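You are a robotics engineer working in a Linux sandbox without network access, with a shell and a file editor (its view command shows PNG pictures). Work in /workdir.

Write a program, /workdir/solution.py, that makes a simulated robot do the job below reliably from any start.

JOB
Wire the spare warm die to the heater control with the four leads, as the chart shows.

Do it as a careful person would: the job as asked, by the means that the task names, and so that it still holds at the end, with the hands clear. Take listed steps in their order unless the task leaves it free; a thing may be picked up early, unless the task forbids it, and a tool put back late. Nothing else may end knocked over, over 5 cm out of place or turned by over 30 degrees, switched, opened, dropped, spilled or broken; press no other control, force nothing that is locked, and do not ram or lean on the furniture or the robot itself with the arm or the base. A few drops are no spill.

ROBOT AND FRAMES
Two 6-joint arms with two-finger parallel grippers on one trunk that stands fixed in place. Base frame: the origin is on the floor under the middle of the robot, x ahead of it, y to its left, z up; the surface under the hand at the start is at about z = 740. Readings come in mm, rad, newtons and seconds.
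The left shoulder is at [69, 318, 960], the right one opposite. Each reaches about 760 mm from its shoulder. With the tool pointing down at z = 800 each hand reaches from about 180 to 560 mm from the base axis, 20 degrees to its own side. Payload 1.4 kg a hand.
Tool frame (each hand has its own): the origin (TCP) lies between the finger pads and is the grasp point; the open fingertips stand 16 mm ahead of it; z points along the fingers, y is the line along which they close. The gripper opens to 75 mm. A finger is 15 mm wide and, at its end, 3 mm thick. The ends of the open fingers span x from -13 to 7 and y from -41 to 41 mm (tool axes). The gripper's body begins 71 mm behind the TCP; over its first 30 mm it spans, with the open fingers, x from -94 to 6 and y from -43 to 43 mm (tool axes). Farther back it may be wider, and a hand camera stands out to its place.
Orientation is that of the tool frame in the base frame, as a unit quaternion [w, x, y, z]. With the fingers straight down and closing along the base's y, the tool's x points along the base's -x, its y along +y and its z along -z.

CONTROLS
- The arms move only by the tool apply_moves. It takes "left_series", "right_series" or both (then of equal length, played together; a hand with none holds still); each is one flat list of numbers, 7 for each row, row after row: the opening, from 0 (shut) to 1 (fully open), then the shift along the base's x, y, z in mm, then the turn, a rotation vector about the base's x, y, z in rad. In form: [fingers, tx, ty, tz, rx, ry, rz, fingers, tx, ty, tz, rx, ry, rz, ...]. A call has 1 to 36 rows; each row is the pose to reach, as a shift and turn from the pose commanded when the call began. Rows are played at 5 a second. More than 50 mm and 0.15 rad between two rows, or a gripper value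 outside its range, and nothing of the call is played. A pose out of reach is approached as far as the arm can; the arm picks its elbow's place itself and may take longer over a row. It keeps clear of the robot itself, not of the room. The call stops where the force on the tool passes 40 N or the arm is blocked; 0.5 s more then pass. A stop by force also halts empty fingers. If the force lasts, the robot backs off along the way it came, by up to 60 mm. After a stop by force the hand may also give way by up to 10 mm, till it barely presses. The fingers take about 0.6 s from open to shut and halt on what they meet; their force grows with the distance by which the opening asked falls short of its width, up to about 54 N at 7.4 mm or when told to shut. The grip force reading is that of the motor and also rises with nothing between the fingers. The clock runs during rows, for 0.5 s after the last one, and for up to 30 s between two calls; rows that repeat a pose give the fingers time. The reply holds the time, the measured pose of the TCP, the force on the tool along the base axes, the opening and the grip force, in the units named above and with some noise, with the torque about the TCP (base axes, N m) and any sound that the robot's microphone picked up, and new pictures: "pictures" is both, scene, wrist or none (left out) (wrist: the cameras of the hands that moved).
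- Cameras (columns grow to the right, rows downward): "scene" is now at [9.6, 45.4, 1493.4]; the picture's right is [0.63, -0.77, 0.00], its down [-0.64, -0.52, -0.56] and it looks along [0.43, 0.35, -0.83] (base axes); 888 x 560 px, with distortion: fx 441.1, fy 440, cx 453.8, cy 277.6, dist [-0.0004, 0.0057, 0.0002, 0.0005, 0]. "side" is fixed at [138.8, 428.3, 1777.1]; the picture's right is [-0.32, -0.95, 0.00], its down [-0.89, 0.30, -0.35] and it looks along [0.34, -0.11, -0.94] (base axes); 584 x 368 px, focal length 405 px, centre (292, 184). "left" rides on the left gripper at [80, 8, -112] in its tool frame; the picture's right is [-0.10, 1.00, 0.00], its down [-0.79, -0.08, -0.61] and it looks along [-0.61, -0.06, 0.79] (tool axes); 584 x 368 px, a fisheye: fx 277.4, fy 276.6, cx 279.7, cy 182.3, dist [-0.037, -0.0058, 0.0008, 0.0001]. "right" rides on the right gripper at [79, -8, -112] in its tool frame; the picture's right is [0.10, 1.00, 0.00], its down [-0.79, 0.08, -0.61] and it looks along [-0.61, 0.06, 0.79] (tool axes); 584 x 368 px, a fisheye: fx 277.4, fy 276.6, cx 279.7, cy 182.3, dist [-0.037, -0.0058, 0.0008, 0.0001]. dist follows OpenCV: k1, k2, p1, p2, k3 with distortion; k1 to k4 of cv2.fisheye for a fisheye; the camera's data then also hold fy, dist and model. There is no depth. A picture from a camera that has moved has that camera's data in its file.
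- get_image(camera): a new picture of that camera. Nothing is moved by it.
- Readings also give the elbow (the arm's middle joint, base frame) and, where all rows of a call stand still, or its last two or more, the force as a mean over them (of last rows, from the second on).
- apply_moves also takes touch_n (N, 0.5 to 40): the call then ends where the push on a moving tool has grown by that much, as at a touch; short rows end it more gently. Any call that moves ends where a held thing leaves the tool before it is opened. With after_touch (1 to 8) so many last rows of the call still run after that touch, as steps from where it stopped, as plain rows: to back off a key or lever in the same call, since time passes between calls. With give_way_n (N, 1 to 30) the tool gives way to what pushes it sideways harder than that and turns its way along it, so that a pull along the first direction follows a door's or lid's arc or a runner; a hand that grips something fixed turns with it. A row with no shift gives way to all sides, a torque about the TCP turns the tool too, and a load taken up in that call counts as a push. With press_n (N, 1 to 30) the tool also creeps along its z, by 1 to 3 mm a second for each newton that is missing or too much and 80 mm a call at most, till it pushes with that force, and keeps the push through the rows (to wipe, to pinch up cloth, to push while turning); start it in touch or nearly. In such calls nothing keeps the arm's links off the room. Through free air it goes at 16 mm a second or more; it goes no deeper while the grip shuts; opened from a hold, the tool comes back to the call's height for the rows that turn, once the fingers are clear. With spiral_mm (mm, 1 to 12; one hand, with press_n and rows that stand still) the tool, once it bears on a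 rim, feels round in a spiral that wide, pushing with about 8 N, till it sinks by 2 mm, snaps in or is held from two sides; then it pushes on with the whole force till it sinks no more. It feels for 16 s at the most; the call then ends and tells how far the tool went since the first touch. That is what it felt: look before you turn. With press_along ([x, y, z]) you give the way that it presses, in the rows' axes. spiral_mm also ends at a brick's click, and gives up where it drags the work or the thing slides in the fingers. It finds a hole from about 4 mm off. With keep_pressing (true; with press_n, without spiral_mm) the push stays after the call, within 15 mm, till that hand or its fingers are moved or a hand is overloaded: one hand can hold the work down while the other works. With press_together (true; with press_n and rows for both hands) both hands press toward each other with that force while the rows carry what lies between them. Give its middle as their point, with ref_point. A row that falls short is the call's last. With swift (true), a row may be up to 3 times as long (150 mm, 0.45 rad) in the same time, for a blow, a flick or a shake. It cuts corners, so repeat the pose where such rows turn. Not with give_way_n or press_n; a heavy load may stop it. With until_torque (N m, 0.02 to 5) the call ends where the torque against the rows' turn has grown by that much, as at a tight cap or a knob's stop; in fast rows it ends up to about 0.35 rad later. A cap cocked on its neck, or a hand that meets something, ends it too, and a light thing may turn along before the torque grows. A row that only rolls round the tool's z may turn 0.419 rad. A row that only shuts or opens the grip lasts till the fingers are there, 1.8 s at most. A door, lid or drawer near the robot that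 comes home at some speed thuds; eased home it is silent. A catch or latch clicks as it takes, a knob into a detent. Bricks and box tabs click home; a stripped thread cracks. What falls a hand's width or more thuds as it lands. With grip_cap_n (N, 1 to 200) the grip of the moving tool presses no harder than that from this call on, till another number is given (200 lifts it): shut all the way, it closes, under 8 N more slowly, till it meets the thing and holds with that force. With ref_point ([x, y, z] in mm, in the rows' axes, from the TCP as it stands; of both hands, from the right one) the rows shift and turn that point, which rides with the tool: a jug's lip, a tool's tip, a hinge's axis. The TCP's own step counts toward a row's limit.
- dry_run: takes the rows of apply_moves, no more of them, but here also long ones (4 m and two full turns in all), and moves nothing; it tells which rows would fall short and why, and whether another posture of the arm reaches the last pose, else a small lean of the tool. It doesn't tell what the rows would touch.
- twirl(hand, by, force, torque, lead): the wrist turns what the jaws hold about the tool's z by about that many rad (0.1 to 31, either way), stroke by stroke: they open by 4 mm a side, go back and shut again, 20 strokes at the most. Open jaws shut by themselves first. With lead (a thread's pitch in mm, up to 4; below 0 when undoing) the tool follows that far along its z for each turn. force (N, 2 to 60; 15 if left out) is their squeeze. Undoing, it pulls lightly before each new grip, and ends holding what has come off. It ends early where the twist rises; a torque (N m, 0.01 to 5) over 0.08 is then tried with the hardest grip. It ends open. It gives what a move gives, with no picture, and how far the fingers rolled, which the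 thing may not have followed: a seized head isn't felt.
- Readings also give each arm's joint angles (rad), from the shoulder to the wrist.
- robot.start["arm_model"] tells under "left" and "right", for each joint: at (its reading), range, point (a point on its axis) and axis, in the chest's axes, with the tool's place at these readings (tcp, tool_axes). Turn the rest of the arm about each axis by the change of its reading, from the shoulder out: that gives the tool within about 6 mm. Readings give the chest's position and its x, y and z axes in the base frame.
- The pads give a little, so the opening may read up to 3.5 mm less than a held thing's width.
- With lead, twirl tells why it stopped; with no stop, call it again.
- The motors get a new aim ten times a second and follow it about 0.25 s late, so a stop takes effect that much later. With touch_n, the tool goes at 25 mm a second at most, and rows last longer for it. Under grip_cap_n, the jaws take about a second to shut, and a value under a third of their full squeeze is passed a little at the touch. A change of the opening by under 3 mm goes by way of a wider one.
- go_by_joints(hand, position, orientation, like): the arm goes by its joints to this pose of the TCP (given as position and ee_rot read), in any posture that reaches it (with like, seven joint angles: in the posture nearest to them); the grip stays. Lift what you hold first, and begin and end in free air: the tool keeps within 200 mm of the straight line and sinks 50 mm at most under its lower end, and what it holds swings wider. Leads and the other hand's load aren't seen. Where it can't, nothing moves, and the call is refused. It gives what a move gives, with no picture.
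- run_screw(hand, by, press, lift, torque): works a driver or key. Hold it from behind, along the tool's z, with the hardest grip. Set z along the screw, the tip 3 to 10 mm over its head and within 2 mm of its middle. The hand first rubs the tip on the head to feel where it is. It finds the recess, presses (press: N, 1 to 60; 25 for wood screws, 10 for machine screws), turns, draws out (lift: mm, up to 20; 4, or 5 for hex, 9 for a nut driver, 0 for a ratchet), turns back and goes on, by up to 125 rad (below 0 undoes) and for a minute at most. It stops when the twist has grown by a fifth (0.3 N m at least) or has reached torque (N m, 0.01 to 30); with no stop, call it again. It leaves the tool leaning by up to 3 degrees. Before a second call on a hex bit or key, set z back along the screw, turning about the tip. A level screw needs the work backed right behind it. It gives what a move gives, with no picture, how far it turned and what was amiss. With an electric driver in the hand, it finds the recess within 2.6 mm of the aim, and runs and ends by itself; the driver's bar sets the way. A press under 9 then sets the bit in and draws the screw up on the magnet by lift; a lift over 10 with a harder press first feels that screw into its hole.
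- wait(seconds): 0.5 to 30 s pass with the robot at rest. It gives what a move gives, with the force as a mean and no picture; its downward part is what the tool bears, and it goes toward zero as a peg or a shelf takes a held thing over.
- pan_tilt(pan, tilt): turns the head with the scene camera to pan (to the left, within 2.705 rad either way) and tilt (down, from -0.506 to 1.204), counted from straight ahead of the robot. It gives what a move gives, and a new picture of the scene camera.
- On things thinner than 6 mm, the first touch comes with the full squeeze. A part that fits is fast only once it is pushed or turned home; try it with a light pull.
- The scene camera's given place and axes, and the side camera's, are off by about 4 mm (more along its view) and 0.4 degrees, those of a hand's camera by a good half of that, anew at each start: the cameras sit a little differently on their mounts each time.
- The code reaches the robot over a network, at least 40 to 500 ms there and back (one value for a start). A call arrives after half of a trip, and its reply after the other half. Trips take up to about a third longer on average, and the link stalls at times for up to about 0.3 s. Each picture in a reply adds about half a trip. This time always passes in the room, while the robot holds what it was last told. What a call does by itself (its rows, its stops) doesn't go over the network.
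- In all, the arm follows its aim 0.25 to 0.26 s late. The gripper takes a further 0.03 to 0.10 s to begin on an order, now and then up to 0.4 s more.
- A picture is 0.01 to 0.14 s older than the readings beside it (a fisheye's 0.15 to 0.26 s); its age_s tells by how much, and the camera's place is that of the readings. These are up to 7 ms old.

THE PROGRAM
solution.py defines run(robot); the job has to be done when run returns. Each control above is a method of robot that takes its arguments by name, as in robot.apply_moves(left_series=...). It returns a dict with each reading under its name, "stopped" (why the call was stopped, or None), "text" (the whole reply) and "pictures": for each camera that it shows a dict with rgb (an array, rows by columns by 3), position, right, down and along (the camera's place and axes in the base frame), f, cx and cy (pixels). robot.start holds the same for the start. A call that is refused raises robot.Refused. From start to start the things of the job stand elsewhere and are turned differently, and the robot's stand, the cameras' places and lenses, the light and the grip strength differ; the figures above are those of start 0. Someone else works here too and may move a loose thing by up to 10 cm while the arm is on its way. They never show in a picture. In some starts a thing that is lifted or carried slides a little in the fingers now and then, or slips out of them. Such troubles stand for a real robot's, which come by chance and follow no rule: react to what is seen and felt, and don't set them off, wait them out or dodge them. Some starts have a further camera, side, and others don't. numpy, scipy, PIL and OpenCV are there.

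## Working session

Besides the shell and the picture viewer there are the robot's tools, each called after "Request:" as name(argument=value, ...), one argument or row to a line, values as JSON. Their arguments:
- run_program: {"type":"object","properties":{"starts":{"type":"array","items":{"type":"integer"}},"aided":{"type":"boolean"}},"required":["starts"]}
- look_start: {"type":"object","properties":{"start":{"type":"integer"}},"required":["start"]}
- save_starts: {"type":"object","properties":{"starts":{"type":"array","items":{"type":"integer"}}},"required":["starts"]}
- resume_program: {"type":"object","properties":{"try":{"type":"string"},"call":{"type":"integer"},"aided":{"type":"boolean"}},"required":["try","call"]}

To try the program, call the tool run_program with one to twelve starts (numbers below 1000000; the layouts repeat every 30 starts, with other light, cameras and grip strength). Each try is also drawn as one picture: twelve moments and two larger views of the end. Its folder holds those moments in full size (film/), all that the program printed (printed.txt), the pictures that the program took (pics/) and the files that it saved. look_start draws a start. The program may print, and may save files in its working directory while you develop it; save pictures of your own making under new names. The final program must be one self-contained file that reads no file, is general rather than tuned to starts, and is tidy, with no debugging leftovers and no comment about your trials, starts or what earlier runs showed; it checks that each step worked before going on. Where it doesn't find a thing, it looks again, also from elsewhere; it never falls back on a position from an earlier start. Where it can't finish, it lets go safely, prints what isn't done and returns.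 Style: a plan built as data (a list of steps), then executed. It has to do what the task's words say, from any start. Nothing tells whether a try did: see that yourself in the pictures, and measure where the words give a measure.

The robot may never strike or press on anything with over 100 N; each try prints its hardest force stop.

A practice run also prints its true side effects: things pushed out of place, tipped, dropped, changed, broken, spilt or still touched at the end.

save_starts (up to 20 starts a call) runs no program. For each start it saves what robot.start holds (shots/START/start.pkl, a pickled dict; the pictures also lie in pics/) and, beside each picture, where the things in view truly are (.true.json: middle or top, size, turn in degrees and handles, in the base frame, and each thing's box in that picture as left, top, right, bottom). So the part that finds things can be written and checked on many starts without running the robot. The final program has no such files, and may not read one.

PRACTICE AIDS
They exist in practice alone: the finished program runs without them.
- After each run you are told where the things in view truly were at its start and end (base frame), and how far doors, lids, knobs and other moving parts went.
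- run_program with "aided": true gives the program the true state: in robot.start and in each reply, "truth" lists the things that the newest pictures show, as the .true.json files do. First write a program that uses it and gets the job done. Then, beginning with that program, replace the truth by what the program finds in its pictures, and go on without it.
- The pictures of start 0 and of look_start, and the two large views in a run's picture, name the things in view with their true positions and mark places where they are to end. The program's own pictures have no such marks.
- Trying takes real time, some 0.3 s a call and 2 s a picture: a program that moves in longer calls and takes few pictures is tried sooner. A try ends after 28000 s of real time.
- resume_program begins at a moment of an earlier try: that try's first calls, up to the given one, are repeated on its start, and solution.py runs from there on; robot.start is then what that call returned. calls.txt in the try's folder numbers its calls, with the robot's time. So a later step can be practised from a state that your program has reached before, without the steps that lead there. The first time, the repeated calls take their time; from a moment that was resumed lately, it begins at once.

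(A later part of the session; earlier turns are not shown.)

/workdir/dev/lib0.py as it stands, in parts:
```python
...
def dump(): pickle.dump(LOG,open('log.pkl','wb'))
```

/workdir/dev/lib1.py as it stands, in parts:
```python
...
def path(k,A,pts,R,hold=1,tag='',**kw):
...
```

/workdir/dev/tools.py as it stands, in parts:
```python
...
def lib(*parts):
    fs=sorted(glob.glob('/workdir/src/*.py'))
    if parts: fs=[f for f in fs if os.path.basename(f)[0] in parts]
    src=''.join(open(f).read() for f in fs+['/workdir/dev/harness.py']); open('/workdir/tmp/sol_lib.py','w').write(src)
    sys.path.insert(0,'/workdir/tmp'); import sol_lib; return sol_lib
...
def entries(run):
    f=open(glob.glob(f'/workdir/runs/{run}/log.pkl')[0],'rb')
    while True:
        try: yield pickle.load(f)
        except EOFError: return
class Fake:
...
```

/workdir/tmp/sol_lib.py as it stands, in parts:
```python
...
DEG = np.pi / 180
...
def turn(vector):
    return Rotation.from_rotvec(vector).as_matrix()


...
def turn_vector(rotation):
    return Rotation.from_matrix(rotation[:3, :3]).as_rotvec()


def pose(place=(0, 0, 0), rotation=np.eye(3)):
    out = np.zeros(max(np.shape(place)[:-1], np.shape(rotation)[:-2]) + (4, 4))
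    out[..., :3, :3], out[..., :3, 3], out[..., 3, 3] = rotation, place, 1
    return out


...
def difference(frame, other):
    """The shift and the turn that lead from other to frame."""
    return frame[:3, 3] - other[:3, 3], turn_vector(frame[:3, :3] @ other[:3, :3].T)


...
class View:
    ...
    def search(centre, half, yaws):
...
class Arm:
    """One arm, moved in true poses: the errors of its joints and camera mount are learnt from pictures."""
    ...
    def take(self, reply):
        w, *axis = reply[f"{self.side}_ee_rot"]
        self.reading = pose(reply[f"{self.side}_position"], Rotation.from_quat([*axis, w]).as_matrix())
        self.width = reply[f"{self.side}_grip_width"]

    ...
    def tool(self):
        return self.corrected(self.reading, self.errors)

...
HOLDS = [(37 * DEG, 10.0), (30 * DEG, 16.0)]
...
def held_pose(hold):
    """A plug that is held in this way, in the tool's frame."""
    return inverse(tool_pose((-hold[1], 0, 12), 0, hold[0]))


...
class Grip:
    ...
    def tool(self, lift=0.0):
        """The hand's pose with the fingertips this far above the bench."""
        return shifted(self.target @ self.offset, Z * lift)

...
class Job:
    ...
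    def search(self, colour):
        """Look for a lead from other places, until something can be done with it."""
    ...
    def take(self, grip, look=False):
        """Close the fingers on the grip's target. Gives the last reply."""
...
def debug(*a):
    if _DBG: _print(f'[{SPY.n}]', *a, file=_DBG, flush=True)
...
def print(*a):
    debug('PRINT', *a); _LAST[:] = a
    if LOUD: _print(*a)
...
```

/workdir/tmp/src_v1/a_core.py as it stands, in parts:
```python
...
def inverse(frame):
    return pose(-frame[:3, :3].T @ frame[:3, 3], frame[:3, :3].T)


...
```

View /workdir/tmp/a.png

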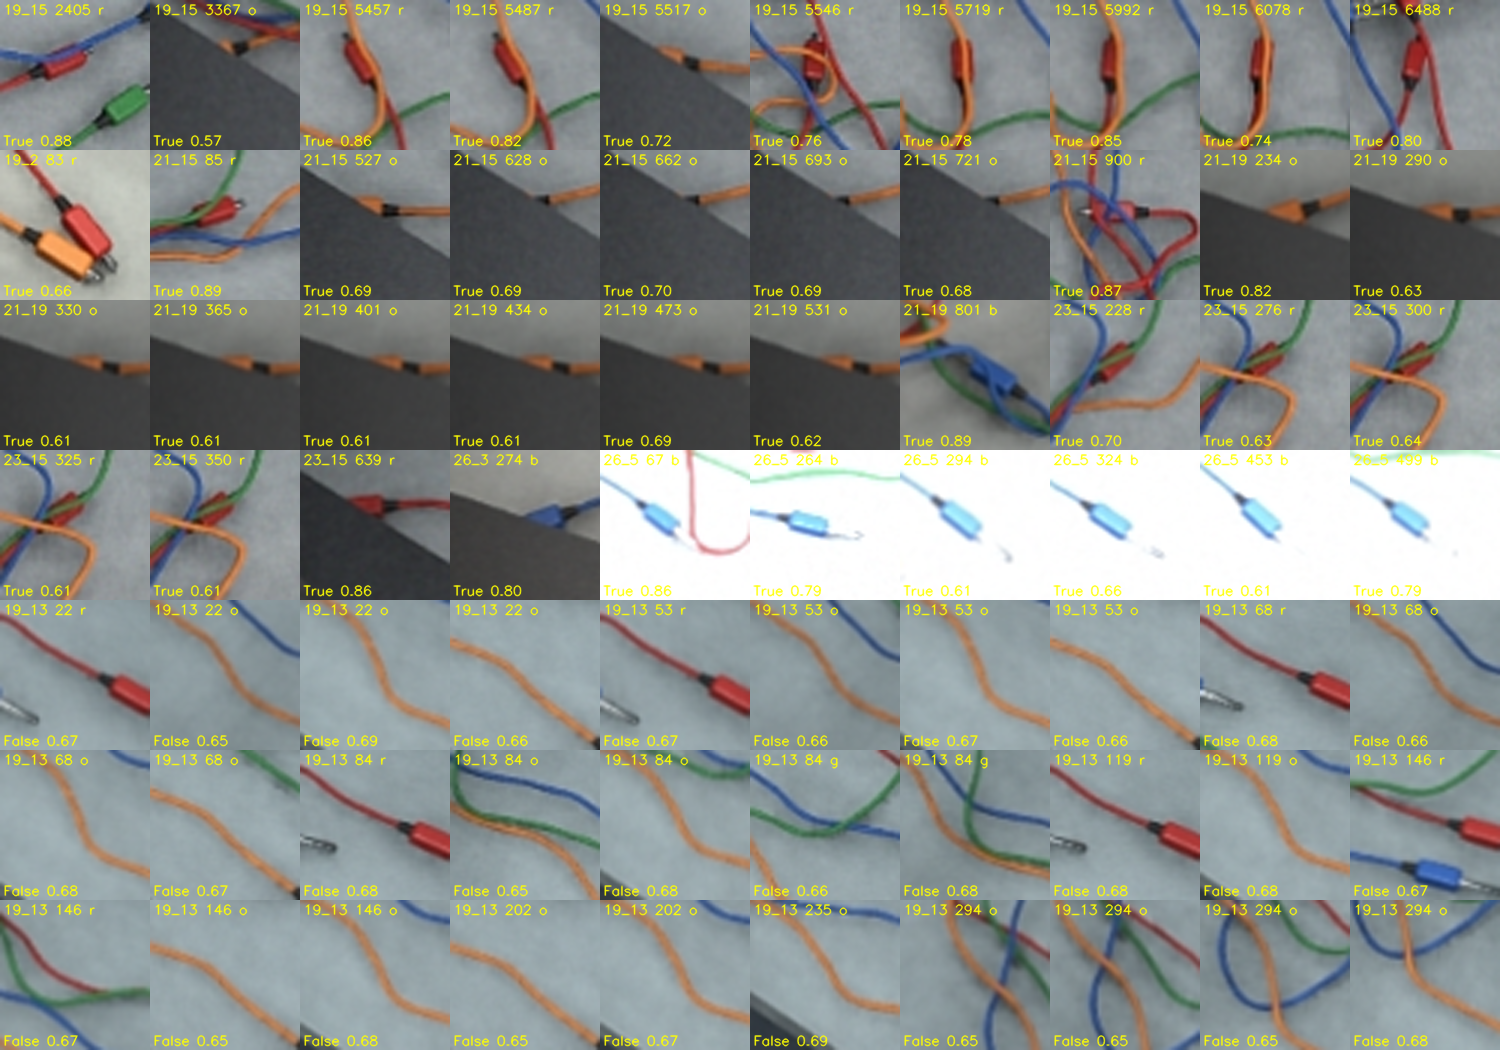

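```bash
cd /workdir; cat > tmp/u5.py <<'E'
import sys,re; sys.path.insert(0,'dev')
from tools import *
S=lib(); DEG=S.DEG
def pushes(run):
    P={}
    for l in open(f'runs/{run}/debug.txt'):
        m=re.match(r'\[(\d+)\]\s+push (\S+) \[([^\]]*)\]',l)
        if m: P[int(m.group(1))]=(float(m.group(2)),np.array(m.group(3).split(),float),l.strip().split('(')[-1])
    out=[]; aim=None
    for n,t,d in entries(run):
        if t=='start': arm=S.Arm(Fake(d),'left')
        elif t=='survey': rig,arm.errors=d[0],d[1]
        elif t=='apply_moves':
            kw,r=d; prev=arm.reading; arm.take(r)
            if n in P:
                rot=S.turn_vector(S.inverse(rig)@arm.tool@S.held_pose(S.HOLDS[0]))/DEG
                out.append((n,P[n][0],P[n][1],rot,rig[:3,:3].T@r['left_contact_force'],rig[:3,:3].T@r['left_moment'],'snap' in r['text'],P[n][2]))
    return out
if __name__=='__main__':
    np.set_printoptions(precision=1,suppress=True)
    for o in pushes(sys.argv[1]):
        if int(sys.argv[2])<=o[0]<=int(sys.argv[3]): print(o[0],o[1],o[2],'rot',o[3],'F',o[4],'M',(o[5]*10),'*'*o[6],o[7])
E
python3 tmp/u5.py 026_start15 79 201 | awk '$2>=0'; echo; python3 tmp/u5.py 026_start4 195 270 | awk '$2>=0'
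```

```text
81 0.0 [-30.    0.7   0.4] rot [ 0.4 -0.2  0.4] F [-0.1  0.6  0. ] M [0.3 0.3 0. ]  [339.0, 303.0, 786.0], 90)
82 0.0 [-27.1   1.9  -0.1] rot [ 0.4 -0.2  0.5] F [-2.4  1.2  1.2] M [ 0.4  0.1 -0.1]  [340.0, 305.0, 785.0], 90)
83 0.0 [-24.    0.9  -1.3] rot [ 0.2 -0.1  0.5] F [-1.6  1.2  0.6] M [-0.2  0.2  0. ]  [343.0, 307.0, 785.0], 90)
84 0.0 [-20.9   0.5  -0.6] rot [0.4 0.1 0.5] F [-1.8  1.2 -0.5] M [ 0.2 -0.1  0.5]  [346.0, 309.0, 785.0], 90)
85 0.0 [-19.3   0.5  -0.8] rot [0.4 0.5 0.5] F [-1.6  2.5  1.4] M [-0.   0.4  0. ]  [346.0, 310.0, 785.0], 90)
86 0.0 [-18.2   0.8  -1. ] rot [0.4 0.5 0.4] F [-3.   0.7  1. ] M [ 0.3 -0.8  0.5]  [347.0, 311.0, 785.0], 90)
87 3.0 [-15.5   0.8  -1.1] rot [0.7 0.  0.5] F [-3.6  1.6  1.1] M [-0.1  0.8  0.2]  [349.0, 312.0, 785.0], 90)
88 3.0 [-13.    0.6  -0.9] rot [0.6 0.2 0.6] F [-4.2  1.8  0.2] M [0.2 0.5 0.2]  [351.0, 314.0, 785.0], 90)
89 3.0 [-10.3   0.8  -1.2] rot [0.7 0.1 0.5] F [-4.3  1.1  1.5] M [ 0.1 -0.4  0.6]  [353.0, 316.0, 785.0], 90)
90 3.0 [-10.1   0.9  -1.2] rot [0.8 0.3 0.4] F [-5.5  0.5  2.8] M [ 0.4 -0.1  0.6]  [353.0, 316.0, 785.0], 90)
91 6.0 [-9.1  1.1 -0.9] rot [0.9 0.2 0.2] F [-8.1  0.7  0.3] M [0.8 0.5 0. ]  [353.0, 317.0, 785.0], 90)
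92 9.0 [-7.9  1.3 -0.8] rot [ 0.7 -0.   0.5] F [-10.9   2.2   0.4] M [-0.4 -0.1  0.7]  [354.0, 317.0, 785.0], 90)
93 12.0 [-1.5  1.4 -0.1] rot [ 0.1 -1.   1.2] F [-8.3  2.4 -9.6] M [-2.4  2.3 -0.8]  [359.0, 322.0, 785.0], 90)
94 10.0 [ 2.3  1.3 -1.1] rot [ 0.  -0.5  1. ] F [-11.7   2.3   0.2] M [-0.9  0.3  0.1] * [361.0, 324.0, 785.0], 90)
95 12.0 [ 2.4  1.2 -1. ] rot [ 0.3 -0.4  0.7] F [-11.6   0.5  -2.7] M [-0.6  0.9  0.4]  [361.0, 325.0, 785.0], 90)
96 0.0 [ 0.5 -1.1 -0.8] rot [0.5 0.2 0.4] F [ 1.1  3.6 -1.5] M [-0.4  0.3 -1. ]  [361.0, 324.0, 785.0], 90)
116 0.0 [-30.4   0.3   1.2] rot [-0.1 -0.1  0.1] F [-0.2  0.4  0.6] M [ 0.1 -0.1  0.3]  [537.0, 97.0, 787.0], 95)
117 0.0 [-26.6   1.3   0.5] rot [ 0.2 -0.1  0. ] F [-1.   2.8 -0.4] M [ 0.  -0.1  0. ]  [539.0, 101.0, 787.0], 95)
118 0.0 [-23.6   0.5   0.1] rot [ 0.2  0.1 -0.1] F [-1.7  2.8  0.5] M [ 0.  -0.6  0.2]  [541.0, 102.0, 786.0], 94)
119 0.0 [-22.9   0.5  -1.5] rot [ 0.3  0.4 -0.1] F [-1.1 -1.3  0. ] M [ 0.   0.  -0.2]  [542.0, 103.0, 785.0], 94)
120 3.0 [-14.2   2.1  -3.5] rot [-0.  -0.4  0.7] F [-1.3 -0.4 -1.2] M [0.3 0.3 0.1]  [547.0, 109.0, 782.0], 95)
121 1.0 [-14.2   1.9  -3.8] rot [ 0.7  0.4 -0.1] F [-2.8  3.8  0.8] M [-0.1 -0.6  0.7]  [547.0, 109.0, 783.0], 94)
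122 4.0 [-13.1   2.3  -3.1] rot [ 1.   0.3 -0.1] F [-4.7  1.3 -1.6] M [-1.  -0.6  1.1]  [547.0, 109.0, 783.0], 94)
123 7.0 [-11.3   2.8  -2.9] rot [0.9 0.1 0. ] F [ -5.8 -10.7  -1.6] M [1.5 0.4 0.8]  [548.0, 110.0, 783.0], 94)
124 7.0 [-11.1   3.2  -3.4] rot [0.9 0.2 0. ] F [-8.8  0.6 -0.5] M [0.4 0.  0.9]  [548.0, 110.0, 783.0], 94)
125 10.0 [-8.9  3.4 -3.5] rot [1.  0.2 0.1] F [-10.3  -0.7   0.1] M [0.3 0.6 0.6]  [549.0, 111.0, 783.0], 94)
126 10.0 [-8.5  3.8 -3.5] rot [1.1 0.2 0.1] F [-12.9   2.1   0.6] M [-0.6  0.1  1.1]  [549.0, 111.0, 783.0], 94)
127 13.0 [-3.9  3.9 -3.2] rot [ 0.7 -0.2  0.5] F [-12.2   1.    0. ] M [0.2 3.1 0.3]  [552.0, 114.0, 783.0], 94)
128 13.0 [-2.9  4.3 -3.1] rot [ 1.  -0.   0.2] F [-13.5   2.    0.5] M [0.9 1.2 1. ]  [553.0, 115.0, 783.0], 94)
129 16.0 [-1.6  4.7 -3.2] rot [ 1.2 -0.2  0.4] F [-17.    0.7   0.1] M [0.2 1.3 1.1]  [553.0, 115.0, 783.0], 94)
130 19.0 [-0.4  5.1 -2.6] rot [ 1.2 -0.1  0.5] F [-18.3 -12.8   1. ] M [1.6 1.2 2.8]  [553.0, 115.0, 783.0], 94)
131 22.0 [-0.3  6.2 -3.3] rot [ 1.4 -0.3  0.7] F [-23.6   0.6   1.7] M [0.8 1.6 2.3]  [553.0, 115.0, 783.0], 94)
132 0.0 [-5.7  1.9 -3.6] rot [ 0.1  0.8 -0.2] F [-2.   2.   0.2] M [-0.3  1.6  0.4]  [553.0, 115.0, 783.0], 93)
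133 -0.0 [-8.8 -0.2 -3.1] rot [-0.2  0.8 -0.1] F [ 3.1 -4.7  0.4] M [ 1.   4.2 -1.2]  [553.0, 115.0, 783.0], 93)
134 -0.0 [-9.1 -0.3 -3.1] rot [-0.5  0.7 -0.1] F [ 2.6 -3.6  0.8] M [ 0.3  4.2 -1.1]  [553.0, 115.0, 783.0], 94)
143 0.0 [-9.3  0.4 -3.1] rot [-0.5  0.4  0.5] F [-0.3  4.4 -1.6] M [-0.8  0.6  0.1]  [553.0, 114.0, 783.0], 94)
157 0.0 [-9.  -0.8  0.7] rot [ 0.2 -0.4  0.1] F [ 0.5 -1.9  1.2] M [0.6 0.4 0.3]  [553.0, 114.0, 784.0], 92)
158 0.0 [-8.7 -0.7  0.7] rot [ 0.2 -0.4 -0.1] F [-0.7 -2.2  1.6] M [-0.4 -0.2  0.4]  [553.0, 115.0, 784.0], 92)
159 3.0 [-7.9  0.5  0.7] rot [ 0.4 -0.5 -0.1] F [-3.3  1.7  0.8] M [1.  0.6 0.4]  [553.0, 115.0, 784.0], 92)
160 6.0 [-6.9  1.2  1. ] rot [ 0.4 -0.7 -0. ] F [-6.6 -0.1  1.8] M [0.7 1.3 0.8]  [553.0, 115.0, 784.0], 92)
161 9.0 [-6.   1.6  1.1] rot [ 0.8 -0.8 -0. ] F [-10.5   0.5   1.9] M [0.8 1.2 0.9]  [553.0, 115.0, 784.0], 92)
162 12.0 [-4.3  2.4  1.2] rot [ 0.8 -1.1  0.1] F [-12.8   0.3   2.8] M [0.  1.8 0.9]  [554.0, 115.0, 784.0], 92)
163 12.0 [-4.1  2.5  1.2] rot [ 0.9 -1.1  0.1] F [-12.2  -1.2   1.5] M [0.8 2.1 1.2]  [554.0, 116.0, 784.0], 92)
164 15.0 [-2.3  2.8  1.6] rot [ 0.7 -1.3  0.3] F [-11.2  -9.4   1.4] M [ 1.   5.9 -0.8]  [554.0, 116.0, 784.0], 92)
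165 15.0 [-2.1  3.6  1. ] rot [ 0.8 -1.1  0.3] F [-16.7   4.    0.3] M [0.5 2.4 1.1]  [555.0, 116.0, 784.0], 92)
166 18.0 [5.  3.9 1.3] rot [ 0.2 -1.4  1. ] F [-17.2  -1.2   1.6] M [0.7 4.5 0.3]  [559.0, 121.0, 784.0], 92)
167 16.0 [5.  3.7 1.3] rot [ 0.3 -1.2  0.9] F [-16.3   4.2   1.4] M [-0.4  4.   0.8]  [560.0, 121.0, 784.0], 92)
168 19.0 [7.7 4.2 1.7] rot [ 0.2 -1.6  1.1] F [-17.8  -0.3  -0.4] M [1.1 4.5 0.2]  [561.0, 122.0, 784.0], 92)
169 19.0 [7.8 4.3 1.7] rot [ 0.2 -1.5  1.1] F [-18.2  -0.5   0. ] M [ 1.   4.6 -0.1]  [561.0, 122.0, 784.0], 92)
170 22.0 [9.6 4.6 1.8] rot [ 0.3 -1.8  1.3] F [-21.1   4.1   0.9] M [-0.4  4.5 -0.2] * [562.0, 124.0, 784.0], 92)
171 15.0 [7.9 3.  1.8] rot [ 0.2 -1.5  0.8] F [-15.    0.1   1.2] M [-0.9  4.8 -0.2]  [562.0, 124.0, 784.0], 92)
172 0.0 [ 2.  -1.2  1.4] rot [-0.3 -0.9  0. ] F [ 0.4 -1.5  2.3] M [ 0.7  2.5 -1.1]  [562.0, 124.0, 784.0], 92)
190 0.0 [-9.7 -0.6 -0.1] rot [20.4  1.1  5.8] F [-1.8  0.5  0.2] M [ 0.2 -0.4  0. ]  [279.0, 373.0, 785.0], 94)
191 0.0 [-5.  -1.6  0.1] rot [20.8  0.5  2.7] F [-0.8 -0.5 -0.4] M [0.3 0.  0.2]  [282.0, 377.0, 785.0], 94)
192 0.0 [-3.5  0.1 -2. ] rot [21.3  0.9 -0.6] F [-1.8 -2.6 -3.2] M [ 0.3 -0.8  0.6]  [280.0, 380.0, 783.0], 93)
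193 3.0 [-2.7  0.5 -2.1] rot [20.7  0.5 -0.4] F [-4.  -1.5  0. ] M [-0.   0.3  0.1]  [281.0, 381.0, 783.0], 94)
194 6.0 [-2.   0.2 -1.9] rot [20.3  0.4 -0.2] F [-5.2  0.8 -3. ] M [-0.9  0.3  0.1]  [282.0, 382.0, 783.0], 94)
195 9.0 [-1.1  0.5 -2.3] rot [20.1  0.4 -0.2] F [-8.2  0.9 -4.7] M [-0.9  0.3  1. ]  [282.0, 382.0, 784.0], 93)
196 12.0 [-0.5  0.1 -2.4] rot [19.7  0.5  0.1] F [-11.    1.7  -3.5] M [-2.2  1.7  0.8]  [283.0, 383.0, 784.0], 93)
197 15.0 [ 1.5  0.1 -2.4] rot [19.6  0.2  0.1] F [-12.9   2.5  -6.5] M [-5.8 -6.5 -5.4]  [284.0, 384.0, 784.0], 93)
198 15.0 [ 1.5  0.1 -2.4] rot [19.6  0.2  0.1] F [-13.3   2.8  -6.6] M [-5.1 -6.  -5. ]  [284.0, 384.0, 784.0], 93)
199 18.0 [ 1.5 -0.  -2.2] rot [19.4 -0.1  0.2] F [-14.1   1.3  -7.4] M [-5.  -3.4 -3.2]  [284.0, 384.0, 784.0], 94)
200 21.0 [ 1.7  0.1 -2.4] rot [19.4 -0.4  0.2] F [-18.1   1.4  -5.6] M [-4.7 -3.4 -4.7]  [284.0, 384.0, 784.0], 94)
201 0.0 [ 1.4 -0.9 -1.7] rot [19.8  0.5 -0. ] F [-2.1  2.3  3.8] M [-0.5  1.2  0. ]  [284.0, 384.0, 784.0], 94)

197 0.0 [-29.2   1.    0.5] rot [ 0.1 -0.1  0.1] F [-1.3  0.7  0.4] M [ 0.2 -0.3  0.3]  [505.0, 235.0, 786.0], 95)
198 0.0 [-27.8   1.   -1.5] rot [0.2 0.2 0.1] F [-2.9  0.6 -0.5] M [ 0.2 -0.5  0.8]  [506.0, 235.0, 784.0], 95)
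199 3.0 [-26.6   1.4  -2.7] rot [0.3 0.4 0.3] F [-3.7  0.1 -1.2] M [-0.1  1.   0. ]  [507.0, 236.0, 784.0], 94)
200 6.0 [-25.6   2.2  -3.3] rot [0.3 0.1 0.5] F [-4.8  0.6 -2.7] M [ 0.1  3.4 -0.7]  [509.0, 236.0, 783.0], 94)
201 0.0 [-27.    1.1  -3.1] rot [0.  0.2 0.2] F [ 1.8 -0.2 -0.9] M [-0.1  0.3 -0.1]  [507.0, 236.0, 783.0], 94)
202 -0.0 [-34.1   1.4  -4.3] rot [0.1 0.4 0.1] F [ 2.4 -0.4 -1.2] M [ 0.2  0.1 -0.2]  [500.0, 237.0, 782.0], 94)
203 -0.0 [-41.5   2.1  -3.9] rot [0.1 0.5 0.1] F [ 2.8 -0.5 -0.6] M [ 0.3  0.2 -0.3]  [493.0, 239.0, 782.0], 94)
207 0.0 [-29.4  -0.3   0.8] rot [ 0.1  0.1 -0. ] F [-1.6  0.9  1. ] M [-0.4  0.1 -0.1]  [505.0, 236.0, 789.0], 95)
208 0.0 [-28.5  -0.3  -1.6] rot [0.3 0.6 0.1] F [-1.2  0.8  0.6] M [-0.2 -0.2 -0.6]  [505.0, 236.0, 787.0], 94)
209 3.0 [-28.6   0.6  -1.6] rot [0.4 0.5 0.3] F [-5.6  0.5  0.1] M [-0.4 -0.7  0. ]  [505.0, 236.0, 787.0], 94)
210 6.0 [-28.4   1.5  -1.6] rot [0.6 0.6 0.4] F [-4.   0.2  0.4] M [-0.1  0.9 -0.4]  [505.0, 236.0, 787.0], 94)
211 0.0 [-28.9  -0.5  -1.5] rot [0.3 0.7 0.2] F [0.8 0.4 0.1] M [ 0.5  1.  -0.2]  [505.0, 236.0, 787.0], 94)
212 -0.0 [-34.3  -0.3  -2.1] rot [0.3 0.5 0.2] F [ 1.7  0.1 -0.9] M [0.1 0.4 0.1]  [499.0, 235.0, 786.0], 94)
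213 -0.0 [-39.5  -0.9  -1.2] rot [0.2 0.2 0. ] F [ 2.8  0.5 -1.3] M [ 0.2 -0.  -0.1]  [494.0, 235.0, 786.0], 94)
217 0.0 [-28.2   0.8   0.5] rot [ 0.3 -0.2  0.3] F [-1.7 -0.2 -0.5] M [-0.1  0.   0.4]  [506.0, 235.0, 784.0], 95)
218 0.0 [-27.6   1.   -2. ] rot [0.3 0.2 0.2] F [-2.9  0.  -0.6] M [0.2 0.1 0.5]  [507.0, 235.0, 782.0], 94)
219 3.0 [-25.5   2.2  -1.3] rot [0.4 0.1 0.2] F [-2.8 -0.3 -0.6] M [0.3 2.2 0.3]  [509.0, 236.0, 783.0], 95)
220 3.0 [-21.9   1.6  -1.1] rot [ 0.6 -0.   0.4] F [-2.8  0.5 -2. ] M [ 0.1  0.7 -0.2]  [512.0, 236.0, 783.0], 95)
221 3.0 [-20.5   2.   -1.4] rot [0.6 0.1 0.4] F [-3.9  0.7 -2.1] M [0.2 1.  0.4]  [514.0, 236.0, 783.0], 94)
222 6.0 [-19.4   2.8  -1.3] rot [0.7 0.4 0.5] F [-6.9  1.4 -0.2] M [0.1 1.3 0. ]  [515.0, 236.0, 783.0], 94)
223 9.0 [-18.8   1.9  -1.3] rot [0.6 0.9 0.4] F [ 0.3 -1.7 -1.2] M [ 0.4  0.4 -0.3]  [516.0, 236.0, 783.0], 94)
224 12.0 [-17.1   3.2  -1.8] rot [ 0.5 -0.2  0.6] F [-13.7   1.5  -1.2] M [-0.3  3.8 -0.5]  [517.0, 236.0, 783.0], 94)
225 12.0 [-15.2   1.8  -1. ] rot [0.5 0.7 0.4] F [ 1.7 -1.1 -0.6] M [0.8 2.7 0.2]  [519.0, 236.0, 783.0], 94)
226 12.0 [-14.8   1.8  -1. ] rot [0.4 0.6 0.3] F [ 1.3 -1.4 -1.5] M [0.5 2.5 0.1]  [520.0, 236.0, 783.0], 94)
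227 15.0 [-12.7   1.7  -0.9] rot [0.4 0.6 0.5] F [ 1.5 -0.2 -0.7] M [0.2 3.1 0. ]  [522.0, 236.0, 783.0], 94)
228 15.0 [-12.3   1.4  -1. ] rot [0.6 1.  0.4] F [ 0.6 -0.2 -1.6] M [0.3 5.  0. ]  [522.0, 236.0, 783.0], 93)
229 18.0 [-12.2   1.3  -0.3] rot [0.4 0.5 0.2] F [-1.4  0.2 -1.4] M [0.3 4.9 0.3]  [522.0, 236.0, 783.0], 93)
230 21.0 [-10.7   1.8   0.7] rot [0.3 0.1 0.4] F [ 0.2 -0.  -1. ] M [0.2 4.4 0.2]  [523.0, 236.0, 784.0], 92)
231 21.0 [-9.2  2.   1.3] rot [ 0.1 -0.2  0.2] F [-0.3 -0.3 -1.5] M [ 0.3  4.5 -0.2]  [525.0, 236.0, 784.0], 92)
232 0.0 [-9.   1.7  1.3] rot [ 0.3 -0.2  0.3] F [-2.6  0.6  0.1] M [-0.6  0.4 -0.2]  [525.0, 236.0, 784.0], 92)
233 -0.0 [-9.   0.3  1.4] rot [ 0.2 -0.8  0.2] F [ 3.6 -0.1 -1. ] M [ 0.2  3.7 -0.5]  [525.0, 236.0, 784.0], 92)
238 0.0 [-11.9   0.3   0.9] rot [0.2 0.2 0.1] F [-5.3  1.6  2.8] M [-0.1 -0.9 -0.5]  [522.0, 236.0, 784.0], 91)
254 0.0 [-10.9   0.3  -0.2] rot [0.2 0.4 0. ] F [-4.5  1.5  2.4] M [-0.6 -1.1 -0.3]  [522.0, 236.0, 785.0], 91)
255 3.0 [-9.6  2.3 -0.1] rot [0.3 0.5 0.4] F [-1.5 -1.3  2.5] M [ 0.1  0.5 -0.5]  [523.0, 236.0, 785.0], 90)
256 6.0 [-9.5  2.5 -0.5] rot [0.4 0.5 0.2] F [-8.7  0.9  0.6] M [-0.2  0.4 -0.4]  [524.0, 236.0, 785.0], 90)
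257 9.0 [-8.   2.8 -0.6] rot [ 0.4 -0.   0.5] F [-6.9  0.8  1.9] M [-0.7  2.7 -0.7]  [525.0, 236.0, 785.0], 90)
258 9.0 [-8.2  2.9 -1.1] rot [0.4 0.1 0.5] F [-12.8   1.7   2.3] M [-0.6  0.6 -0.4]  [525.0, 236.0, 785.0], 90)
259 12.0 [-4.6  3.4 -0.9] rot [ 0.4 -0.7  0.5] F [-16.8   1.9   0.3] M [ 0.5  3.3 -0.7]  [528.0, 236.0, 784.0], 91)
260 12.0 [-2.5  3.4 -1.1] rot [ 0.5 -0.7  0.5] F [-12.5   1.8  -0.4] M [-0.2  2.9 -0.9]  [531.0, 236.0, 785.0], 91)
261 12.0 [ 0.2  3.3 -0.7] rot [ 0.6 -0.6  0.6] F [-13.2   1.5  -1.2] M [ 0.   3.9 -0.6]  [533.0, 236.0, 785.0], 91)
262 12.0 [ 1.7  3.4 -0.8] rot [ 0.5 -0.7  0.5] F [-14.3   0.8  -0.3] M [ 0.4  2.  -0.5] * [535.0, 236.0, 785.0], 91)
263 14.0 [ 1.8  3.5 -0.9] rot [ 0.7 -0.7  0.4] F [-16.6   1.1   0.6] M [0.1 0.8 0.1]  [535.0, 236.0, 785.0], 91)
264 0.0 [ 1.9 -0.1  0.4] rot [ 0.1 -0.3 -0.3] F [-0.5  0.5 -0.1] M [-0.1 -0.1  0.3]  [535.0, 236.0, 785.0], 91)
```

```bash
cd /workdir; dev/seg 026_start4 190 232 200; grep -h "stopped" runs/02[46]*/debug.txt | sed 's/^\[[0-9]*\]//; s/row [0-9]*/row N/; s/at [0-9]* N/at X N/' | sort | uniq -c | cut -c1-200
```

```text
[190]      down [-0.9 -1.7  0. ]
[191]      shut 13.0
[191]      held [ 1.2 -0.8  3.1] 0.9 roll 0
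[194]      refit [-0.4  0.5 -0.7] -4.6 0.75
[197]       push 0.0 [-29.2   1.    0.5] [0.1 0.1] ([505.0, 235.0, 786.0], 95)
[198]       push 0 [-27.8   1.   -1.5] [-0.5 -0.2] ([506.0, 235.0, 784.0], 95)
[199]       push 3 [-26.6   1.4  -2.7] [-1.1  0.7] ([507.0, 236.0, 784.0], 94)
[200]       push 6 [-25.6   2.2  -3.3] [-1.9  2.3] ([509.0, 236.0, 783.0], 94)
[201]       push 0 [-27.    1.1  -3.1] [0. 0.] ([507.0, 236.0, 783.0], 94)
[202]       push -0.0 [-34.1   1.4  -4.3] [0. 0.] ([500.0, 237.0, 782.0], 94)
[203]       push -0.0 [-41.5   2.1  -3.9] [0. 0.] ([493.0, 239.0, 782.0], 94)
[204]      refit [0.2 0.3 0.2] -5.8 0.76
[207]       push 0.0 [-29.4  -0.3   0.8] [-0.4 -0.9] ([505.0, 236.0, 789.0], 95)
[208]       push 0 [-28.5  -0.3  -1.6] [-0.3 -1.4] ([505.0, 236.0, 787.0], 94)
[209]       push 3 [-28.6   0.6  -1.6] [-0.1 -0.4] ([505.0, 236.0, 787.0], 94)
[210]       push 6 [-28.4   1.5  -1.6] [-0.4  0.5] ([505.0, 236.0, 787.0], 94)
[211]       push 0 [-28.9  -0.5  -1.5] [0. 0.] ([505.0, 236.0, 787.0], 94)
[212]       push -0.0 [-34.3  -0.3  -2.1] [0. 0.] ([499.0, 235.0, 786.0], 94)
[213]       push -0.0 [-39.5  -0.9  -1.2] [0. 0.] ([494.0, 235.0, 786.0], 94)
[214]      refit [-0.6  0.  -0.3] -5.5 0.76
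[217]       push 0.0 [-28.2   0.8   0.5] [ 0.9 -0.1] ([506.0, 235.0, 784.0], 95)
[218]       push 0 [-27.6   1.   -2. ] [ 0.4 -0.4] ([507.0, 235.0, 782.0], 94)
[219]       push 3 [-25.5   2.2  -1.3] [-0.2  0.8] ([509.0, 236.0, 783.0], 95)
[220]       push 3 [-21.9   1.6  -1.1] [-1.5  1.6] ([512.0, 236.0, 783.0], 95)
[221]       push 3 [-20.5   2.   -1.4] [-1.5  1.6] ([514.0, 236.0, 783.0], 94)
[222]       push 6 [-19.4   2.8  -1.3] [-1.5  1.6] ([515.0, 236.0, 783.0], 94)
[223]    !! stopped stopped in row 5 (left hand): the arm was blocked; the commanded pose is now the measured one
[223]       push 9 [-18.8   1.9  -1.3] [-1.5  1.6] ([516.0, 236.0, 783.0], 94)
[224]       push 12 [-17.1   3.2  -1.8] [-1.5  1.6] ([517.0, 236.0, 783.0], 94)
[225]    !! stopped stopped in row 2 (left hand): the arm was blocked; the commanded pose is now the measured one
[225]       push 12 [-15.2   1.8  -1. ] [-1.5  1.6] ([519.0, 236.0, 783.0], 94)
[226]    !! stopped stopped in row 14 (left hand): the arm was blocked; the commanded pose is now the measured one
[226]       push 12 [-14.8   1.8  -1. ] [-1.5  1.6] ([520.0, 236.0, 783.0], 94)
[227]    !! stopped stopped in row 17 (left hand): the arm was blocked; the commanded pose is now the measured one
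[227]       push 15 [-12.7   1.7  -0.9] [-1.5  1.6] ([522.0, 236.0, 783.0], 94)
[228]    !! stopped stopped in row 17 (left hand): the arm was blocked; the commanded pose is now the measured one
[228]       push 15 [-12.3   1.4  -1. ] [-1.5  1.6] ([522.0, 236.0, 783.0], 93)
[229]    !! stopped stopped in row 20 (left hand): the arm was blocked; the commanded pose is now the measured one
[229]       push 18 [-12.2   1.3  -0.3] [-1.5  1.6] ([522.0, 236.0, 783.0], 93)
[230]    !! stopped stopped in row 20 (left hand): the arm was blocked; the commanded pose is now the measured one
[230]       push 21 [-10.7   1.8   0.7] [-1.5  1.6] ([523.0, 236.0, 784.0], 92)
[231]    !! stopped stopped in row 20 (left hand): the arm was blocked; the commanded pose is now the measured one
[231]       push 21 [-9.2  2.   1.3] [-1.5  1.6] ([525.0, 236.0, 784.0], 92)
[232]       push 0 [-9.   1.7  1.3] [0. 0.] ([525.0, 236.0, 784.0], 92)
      1     !! stopped stopped in row N (left hand): the arm was blocked (arm near the robot's body); the commanded pose is now the measured one
     77     !! stopped stopped in row N (left hand): the arm was blocked; the commanded pose is now the measured one
      6     !! stopped stopped in row N (left hand): the force on the tool passed its limit at X N (the readings are from after the stop); the commanded pose is now the measured one
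      6     !! stopped stopped in row N (left hand): the held thing left the tool; the commanded pose is now the measured one
      6     .. stopped in row N (left hand): the held thing left the tool; the commanded pose is now the measured one
```

```bash
cd /workdir; cat > tmp/u6.py <<'E'
import sys,re; sys.path.insert(0,'dev')
from tools import *
S=lib(); DEG=S.DEG
np.set_printoptions(precision=1,suppress=True)
rows=[]
for run in sorted(os.listdir('runs')):
    if run[:3] not in('024','026'): continue
    P={int(m.group(1)):float(m.group(2)) for m in re.finditer(r'\[(\d+)\]\s+push (\S+) ',open(f'runs/{run}/debug.txt').read())}
    for n,t,d in entries(run):
        if t=='start': arm=S.Arm(Fake(d),'left'); aim=arm.reading; tp=0
        elif t=='apply_moves' and 'left_series' in d[0]:
            kw,r=d; prev=arm.reading; arm.take(r); R=np.reshape(kw['left_series'],(-1,7))
            P_=[S.pose(aim[:3,3]+x[1:4],S.turn(x[4:])@aim[:3,:3]) for x in R]
            st=r['stopped']; k=int(re.search(r'row (\d+)',st).group(1)) if st else len(R)
            e0=S.difference(aim,prev); e1=S.difference(P_[k-1],prev)
            rows.append((run,n,P.get(n),len(R),k,bool(st) and st.split('): ')[1][:18],np.linalg.norm(e0[0]),np.linalg.norm(e0[1]),np.linalg.norm(e1[0]),np.linalg.norm(e1[1]),np.linalg.norm(S.difference(arm.reading,prev)[0]),r['time_s']-tp,np.linalg.norm(R[k-1,1:4])))
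            aim=arm.reading if st else P_[-1]; tp=r['time_s']
            if n not in P and not st:
                sh,tw=S.difference(arm.reading,aim)
                if np.linalg.norm(sh)<25 and np.linalg.norm(tw)<.06: aim=S.pose(aim[:3,3]+.7*sh,S.turn(.7*tw)@aim[:3,:3])
pickle.dump(rows,open('tmp/blk.pkl','wb'))
B=[r for r in rows if r[5] and 'block' in r[5]]
for r in B[:77]: print(r[0][1:3],r[0][9:],r[1],'F',r[2],'rows',r[3],r[4],'lead0 %.0f %.2f lead1 %.0f %.2f moved %.1f dt %.1f cmd %.0f'%r[6:])
E
python3 tmp/u6.py | awk 'NR%2==1'
```

```text
24 0 63 F 12.0 rows 5 5 lead0 80 0.27 lead1 107 0.36 moved 2.1 dt 2.1 cmd 28
24 0 116 F 12.0 rows 14 14 lead0 0 0.00 lead1 112 0.37 moved 2.1 dt 3.9 cmd 112
24 0 118 F 12.0 rows 14 14 lead0 0 0.00 lead1 112 0.36 moved 3.3 dt 3.8 cmd 112
24 0 152 F 13.0 rows 5 5 lead0 87 0.30 lead1 114 0.39 moved 3.1 dt 2.1 cmd 27
24 0 154 F 13.0 rows 14 14 lead0 0 0.00 lead1 117 0.39 moved 0.2 dt 3.9 cmd 117
24 0 189 F 16.0 rows 17 17 lead0 0 0.00 lead1 143 0.50 moved 4.6 dt 4.5 cmd 143
24 0 191 F 15.0 rows 17 17 lead0 0 0.00 lead1 136 0.44 moved 0.4 dt 4.5 cmd 136
24 0 306 F 12.0 rows 5 5 lead0 83 0.27 lead1 111 0.37 moved 2.0 dt 2.1 cmd 28
24 0 308 F 14.0 rows 16 16 lead0 0 0.00 lead1 132 0.43 moved 0.5 dt 4.3 cmd 132
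24 1 127 F 14.0 rows 4 4 lead0 94 0.33 lead1 121 0.42 moved 2.3 dt 2.0 cmd 27
24 1 164 F 10.0 rows 12 12 lead0 0 0.00 lead1 94 0.31 moved 2.2 dt 3.6 cmd 94
24 1 214 F 12.0 rows 5 5 lead0 83 0.29 lead1 111 0.38 moved 3.3 dt 2.2 cmd 28
24 1 216 F 18.0 rows 20 20 lead0 0 0.00 lead1 170 0.58 moved 11.1 dt 5.2 cmd 170
24 1 246 F 14.0 rows 15 15 lead0 0 0.00 lead1 121 0.41 moved 0.5 dt 4.2 cmd 121
24 1 393 F 12.0 rows 5 5 lead0 85 0.29 lead1 114 0.39 moved 2.1 dt 2.2 cmd 29
26 15 362 F None rows 20 20 lead0 2 0.00 lead1 370 0.52 moved 365.7 dt 7.6 cmd 369
26 3 178 F 15.0 rows 15 15 lead0 0 0.00 lead1 118 0.35 moved 0.5 dt 4.3 cmd 118
26 4 61 F 14.0 rows 3 3 lead0 105 0.35 lead1 123 0.41 moved 4.0 dt 1.8 cmd 18
26 4 137 F 13.0 rows 4 4 lead0 90 0.30 lead1 116 0.39 moved 2.3 dt 2.1 cmd 27
26 4 139 F 16.0 rows 18 18 lead0 0 0.00 lead1 147 0.48 moved 3.9 dt 4.8 cmd 147
26 4 174 F 16.0 rows 4 4 lead0 110 0.38 lead1 135 0.47 moved 7.0 dt 2.1 cmd 26
26 4 223 F 9.0 rows 5 5 lead0 55 0.19 lead1 83 0.28 moved 1.9 dt 2.2 cmd 28
26 4 226 F 12.0 rows 14 14 lead0 0 0.00 lead1 113 0.38 moved 0.4 dt 4.1 cmd 113
26 4 228 F 15.0 rows 17 17 lead0 0 0.00 lead1 140 0.47 moved 0.5 dt 4.6 cmd 140
26 4 230 F 21.0 rows 20 20 lead0 0 0.00 lead1 175 0.59 moved 1.7 dt 5.3 cmd 175
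26 4 295 F 13.0 rows 5 5 lead0 91 0.31 lead1 119 0.40 moved 2.5 dt 2.3 cmd 28
26 4 297 F 19.0 rows 20 20 lead0 0 0.00 lead1 177 0.58 moved 4.5 dt 5.2 cmd 177
26 4 299 F 15.0 rows 17 17 lead0 0 0.00 lead1 138 0.45 moved 0.3 dt 4.7 cmd 138
26 4 354 F 12.0 rows 5 5 lead0 86 0.28 lead1 114 0.37 moved 3.2 dt 2.3 cmd 28
26 4 356 F 15.0 rows 17 17 lead0 0 0.00 lead1 144 0.46 moved 0.5 dt 4.7 cmd 144
26 5 58 F 15.0 rows 17 17 lead0 0 0.00 lead1 140 0.47 moved 5.5 dt 4.5 cmd 140
26 5 107 F 15.0 rows 2 2 lead0 120 0.42 lead1 120 0.42 moved 4.9 dt 1.5 cmd 0
26 5 142 F 15.0 rows 16 16 lead0 0 0.00 lead1 132 0.45 moved 0.5 dt 4.3 cmd 132
26 5 191 F 15.0 rows 17 17 lead0 0 0.00 lead1 139 0.45 moved 5.5 dt 4.5 cmd 139
26 5 224 F 15.0 rows 17 17 lead0 0 0.00 lead1 142 0.46 moved 3.6 dt 4.5 cmd 142
26 5 226 F 15.0 rows 17 17 lead0 0 0.00 lead1 140 0.46 moved 0.0 dt 4.5 cmd 140
26 5 363 F 15.0 rows 16 16 lead0 0 0.00 lead1 133 0.45 moved 0.7 dt 4.3 cmd 133
26 5 392 F 12.0 rows 15 15 lead0 0 0.00 lead1 119 0.38 moved 1.5 dt 4.1 cmd 119
26 5 584 F 14.0 rows 5 5 lead0 99 0.34 lead1 127 0.43 moved 3.3 dt 2.1 cmd 28
```

```bash
cd /workdir; cat > tmp/u7.py <<'E'
import sys,re,glob
for d in sorted(glob.glob(f'runs/{sys.argv[1]}*')):
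    L=open(d+'/debug.txt').read().split('\n')
    for i,l in enumerate(L):
        if ' PLUG ' in l: name=l.split()[2][0]+'>'+re.search(r'-> (\w+)',l).group(1); st=re.search(r'style \S+ (\S+ \S+)',l).group(1)
        if 'fits' in l: fits=l.split('fits')[1]
        if 'down' in l: down=l.split('down')[1]
        if ' held [' in l: held=l.split('held')[1]
        if 'refit' in l:
            P=[]
            for m in L[i+1:]:
                if 'push' in m or 'heard' in m or 'stopped' in m: P.append(m)
                else: break
            Q=[p for p in P if 'push' in p]
            t=Q[0].split()[-1][:-1] if Q else '-'
            print(d[-2:],l.split()[0],name,st,fits,'dn',down,'held',held.split('roll')[0],'refit',l.split('refit')[1],'T',t,'n',len(Q),'Fmax',max([float(q.split()[2]) for q in Q]+[0]),'*'*any('snap' in p for p in P))
E
python3 tmp/u7.py 026 | tr -s ' '
```

```text
15 [78] g>T1 0 0 [0.9, 0.9, 0.75] dn [-0.4 -1.3 3.4] held [ 0.3 0.1 -0.5] 0.92 refit [1.6 0.4 0.2] -1.7 1.0 T 90 n 16 Fmax 12.0 *
15 [113] g>D 0 0 [0.48, 0.82, 0.6] dn [-1.3 0. 4.6] held [-3.8 0.3 2.2] 0.54 refit [-0.9 -0. 3.2] -5.2 0.95 T 95 n 28 Fmax 22.0 
15 [187] r>H1 -13 -24 [0.96, 0.76, 0.8] dn [1.2 1.2 5. ] held [ 1. -0.2 -1.1] 0.88 refit [-0.6 0.5 0.5] -6.6 0.95 T 94 n 13 Fmax 21.0 
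15 [305] r>C 0 0 [1.0, 0.95, 0.95] dn [-3.4 -1. 2.9] held [ 4.8 1.1 -0.3] 0.92 refit [ 2.1 -0.7 0. ] -4.0 0.97 T 92 n 12 Fmax 14.0 *
15 [336] b>B 0 0 [1.0, 0.88, 0.91] dn [-1.6 -1. 3. ] held [ 1.7 0.7 -0.4] 0.92 refit [ 1.2 -0.2 0. ] -0.2 1.0 T 90 n 15 Fmax 12.0 *
15 [469] o>A 0 0 [0.98, 0.95, 0.74] dn [-1. -0.2 3.5] held [-0.5 1.2 0.5] 0.85 refit [ 1. -0.7 -0.2] -2.2 1.0 T 91 n 10 Fmax 14.0 *
15 [566] o>H2 0 0 [1.0, 0.97, 0.76] dn [-0.6 0.4 5. ] held [-4.4 0.6 -0.5] 0.71 refit [-1.2 -0. 0.6] 9.8 0.74 T - n 0 Fmax 0 
15 [585] o>H2 0 -35 [0.47, 0.42, 0.44] dn [-0.9 0.5 3.6] held [ 5.4 1.2 -1.6] 0.5 refit [ 3.5 -0.8 -0.4] 1.0 1.0 T - n 0 Fmax 0 
15 [603] o>H2 0 12 [1.0, 0.79, 0.9] dn [-2. 2.1 4.3] held [ 1.8 -0.1 -1.3] 0.95 refit [-1.2 0.2 1.6] 0.3 1.0 T 88 n 13 Fmax 15.0 *
15 [688] b>T2 0 0 [0.84, 0.64, 1.0] dn [-0.7 -2.2 3.5] held [-4.1 0.2 3.1] 0.95 refit [1.9 0.3 0. ] -3.6 0.98 T 92 n 11 Fmax 12.0 
t3 [43] g>T1 -13 -24 [0.94, 0.85, 0.84] dn [-0.2 -1.4 6.5] held [-3.3 0.3 -2.5] 0.83 refit [-0.1 -0.6 -0.6] -5.8 0.95 T 92 n 25 Fmax 20.0 
t3 [71] g>T1 -13 -24 [0.94, 0.85, 0.84] dn [-0.2 -1.4 6.5] held [-3.3 0.3 -2.5] 0.83 refit [-1.4 1.3 -4.3] 7.0 0.95 T - n 0 Fmax 0 
t3 [106] g>T1 0 0 [1.0, 0.98, 0.95] dn [-0.6 -0.6 5.4] held [ 1.1 0.2 -2.8] 0.95 refit [ 0.5 -0.1 -0. ] -2.5 0.97 T 89 n 17 Fmax 15.0 *
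t3 [158] g>D 0 12 [0.95, 0.71, 0.84] dn [-0. 0.5 6.1] held [-0.3 -0.7 -1.6] 0.9 refit [ 0.7 0.1 -0.7] -1.4 0.97 T 89 n 19 Fmax 15.0 *
t3 [195] r>H1 13 -24 [0.96, 0.85, 0.76] dn [-1.6 -0.8 5.6] held [ 2. 0.2 -2.1] 0.87 refit [ 0.7 -0.1 -0.2] -3.3 0.97 T 91 n 10 Fmax 15.0 *
t3 [222] r>C 0 0 [1.0, 0.98, 0.77] dn [-0.7 -0.5 5.4] held [ 0.6 -0.2 -1.2] 0.79 refit [ 1.4 0.1 -0.9] -3.5 0.97 T 91 n 11 Fmax 14.0 *
t3 [252] b>B 13 0 [1.0, 0.98, 1.0] dn [-0.9 -0.2 5. ] held [ 2.8 -0.6 -2.1] 0.89 refit [ 0.9 0.5 -0.5] -4.5 0.84 T 91 n 14 Fmax 14.0 *
t3 [301] b>T2 0 -12 [1.0, 0.87, 0.72] dn [-1.3 -2.3 6.3] held [ 0. -0.6 -2.9] 0.92 refit [ 0.6 0.1 -0.4] -3.4 1.0 T 91 n 15 Fmax 13.0 *
t3 [353] o>A 0 0 [0.98, 0.68, 0.81] dn [-1.4 0.6 4.9] held [ 4.5 -0.5 -0.4] 0.74 refit [ 0.5 0.5 -1. ] -3.1 0.84 T 92 n 11 Fmax 14.0 *
t3 [381] o>H2 0 -24 [0.98, 0.94, 0.88] dn [-1.8 -0.2 6.1] held [ 2.3 0.2 -1.7] 0.95 refit [ 0.1 -0.1 -0.5] -0.4 0.97 T 90 n 12 Fmax 15.0 *
t4 [48] r>C 0 0 [0.95, 0.93, 0.88] dn [ 0.8 -1.9 0. ] held [ 0.2 -0.9 2.7] 0.79 refit [-0.4 0.5 -0.3] -2.9 1.0 T 92 n 12 Fmax 14.0 *
t4 [93] r>H1 0 0 [1.0, 0.95, 0.91] dn [0. 0.8 1.4] held [-1. 0. 2.3] 0.95 refit [ 0.8 -0.8 -0.5] -2.0 0.95 T 90 n 11 Fmax 14.0 *
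t4 [122] g>T1 0 0 [1.0, 0.92, 0.93] dn [-1.3 0.6 0.7] held [ 0.8 -0.1 3.9] 0.79 refit [ 0.8 -0.2 -0.8] -2.4 0.95 T 92 n 17 Fmax 16.0 *
t4 [158] g>D 0 12 [0.93, 0.78, 0.85] dn [-1.5 -1.3 1.9] held [ 0.7 -1. 2.1] 0.68 refit [-0.7 0.5 0.2] -1.5 0.98 T 91 n 16 Fmax 16.0 *
t4 [194] b>B 0 0 [1.0, 0.95, 0.88] dn [-0.9 -1.7 0. ] held [ 1.2 -0.8 3.1] 0.9 refit [-0.4 0.5 -0.7] -4.6 0.75 T 95 n 7 Fmax 6.0 
t4 [204] b>B 0 0 [1.0, 0.95, 0.88] dn [-0.9 -1.7 0. ] held [ 1.2 -0.8 3.1] 0.9 refit [0.2 0.3 0.2] -5.8 0.76 T 95 n 7 Fmax 6.0 
t4 [214] b>B 0 0 [1.0, 0.95, 0.88] dn [-0.9 -1.7 0. ] held [ 1.2 -0.8 3.1] 0.9 refit [-0.6 0. -0.3] -5.5 0.76 T 95 n 22 Fmax 21.0 
t4 [282] b>T2 0 0 [1.0, 1.0, 0.98] dn [-1.2 0.5 1.2] held [0.6 0. 3.2] 0.95 refit [-0. -0.5 -0.4] -4.6 0.95 T 93 n 16 Fmax 19.0 *
t4 [315] o>H2 0 0 [1.0, 1.0, 0.93] dn [-0.6 0.1 1.4] held [-0.6 0.1 4.2] 0.93 refit [ 0.6 -0.2 -0.9] -4.4 0.95 T 92 n 10 Fmax 14.0 *
t4 [344] o>A 0 0 [1.0, 0.98, 0.91] dn [-0.6 -3. 0. ] held [ 0.2 -1. 3.2] 0.95 refit [ 0.4 0.5 -1.1] -0.9 0.85 T 90 n 11 Fmax 15.0 *
t5 [48] r>C 0 12 [1.0, 0.82, 0.88] dn [-1.2 -0.8 1.3] held [ 1.2 -0.9 3.2] 0.93 refit [ 1.3 -0.1 -1.2] 1.2 1.0 T 90 n 10 Fmax 15.0 *
t5 [92] r>H1 0 0 [0.98, 1.0, 0.64] dn [-2.2 1.1 1.1] held [-0.8 -1.2 2.6] 0.81 refit [-0. 0.2 0.6] 2.7 0.98 T 87 n 14 Fmax 15.0 *
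t5 [124] g>D 13 12 [0.96, 0.74, 0.84] dn [-0.1 -1.8 2.5] held [-0.6 -0.7 1. ] 0.81 refit [-0.9 -0.1 -0.6] -2.8 0.95 T 92 n 17 Fmax 15.0 *
t5 [175] g>T1 0 24 [0.94, 0.71, 0.77] dn [-1.3 -0.1 2.5] held [1. 0.4 2.8] 0.93 refit [ 0.3 -1.3 -0.3] -1.4 1.0 T 91 n 16 Fmax 15.0 *
t5 [209] b>T2 0 0 [1.0, 1.0, 0.93] dn [-1.3 0.8 1.2] held [1.9 0.1 2.5] 0.85 refit [ 0.7 -0.7 -0.3] -2.9 0.95 T 91 n 16 Fmax 15.0 *
t5 [351] o>H2 0 0 [1.0, 1.0, 0.89] dn [-3.6 1.9 1.7] held [ 4.8 -0.1 2.6] 0.92 refit [-0.1 -0.8 -0.1] -2.8 0.97 T 92 n 11 Fmax 15.0 *
t5 [381] o>A 0 0 [0.95, 0.98, 0.86] dn [-1.2 -1.7 1.8] held [-0.9 -0.3 3.8] 0.83 refit [-1.3 -0.6 -1.3] -0.4 0.86 T 92 n 12 Fmax 15.0 *
t5 [570] b>B 0 24 [0.94, 0.67, 0.9] dn [ 0.8 -2.6 2.4] held [-3.3 -0.9 1.9] 0.98 refit [-2.2 -0.2 0.4] -0.3 1.0 T 89 n 15 Fmax 17.0 *
```

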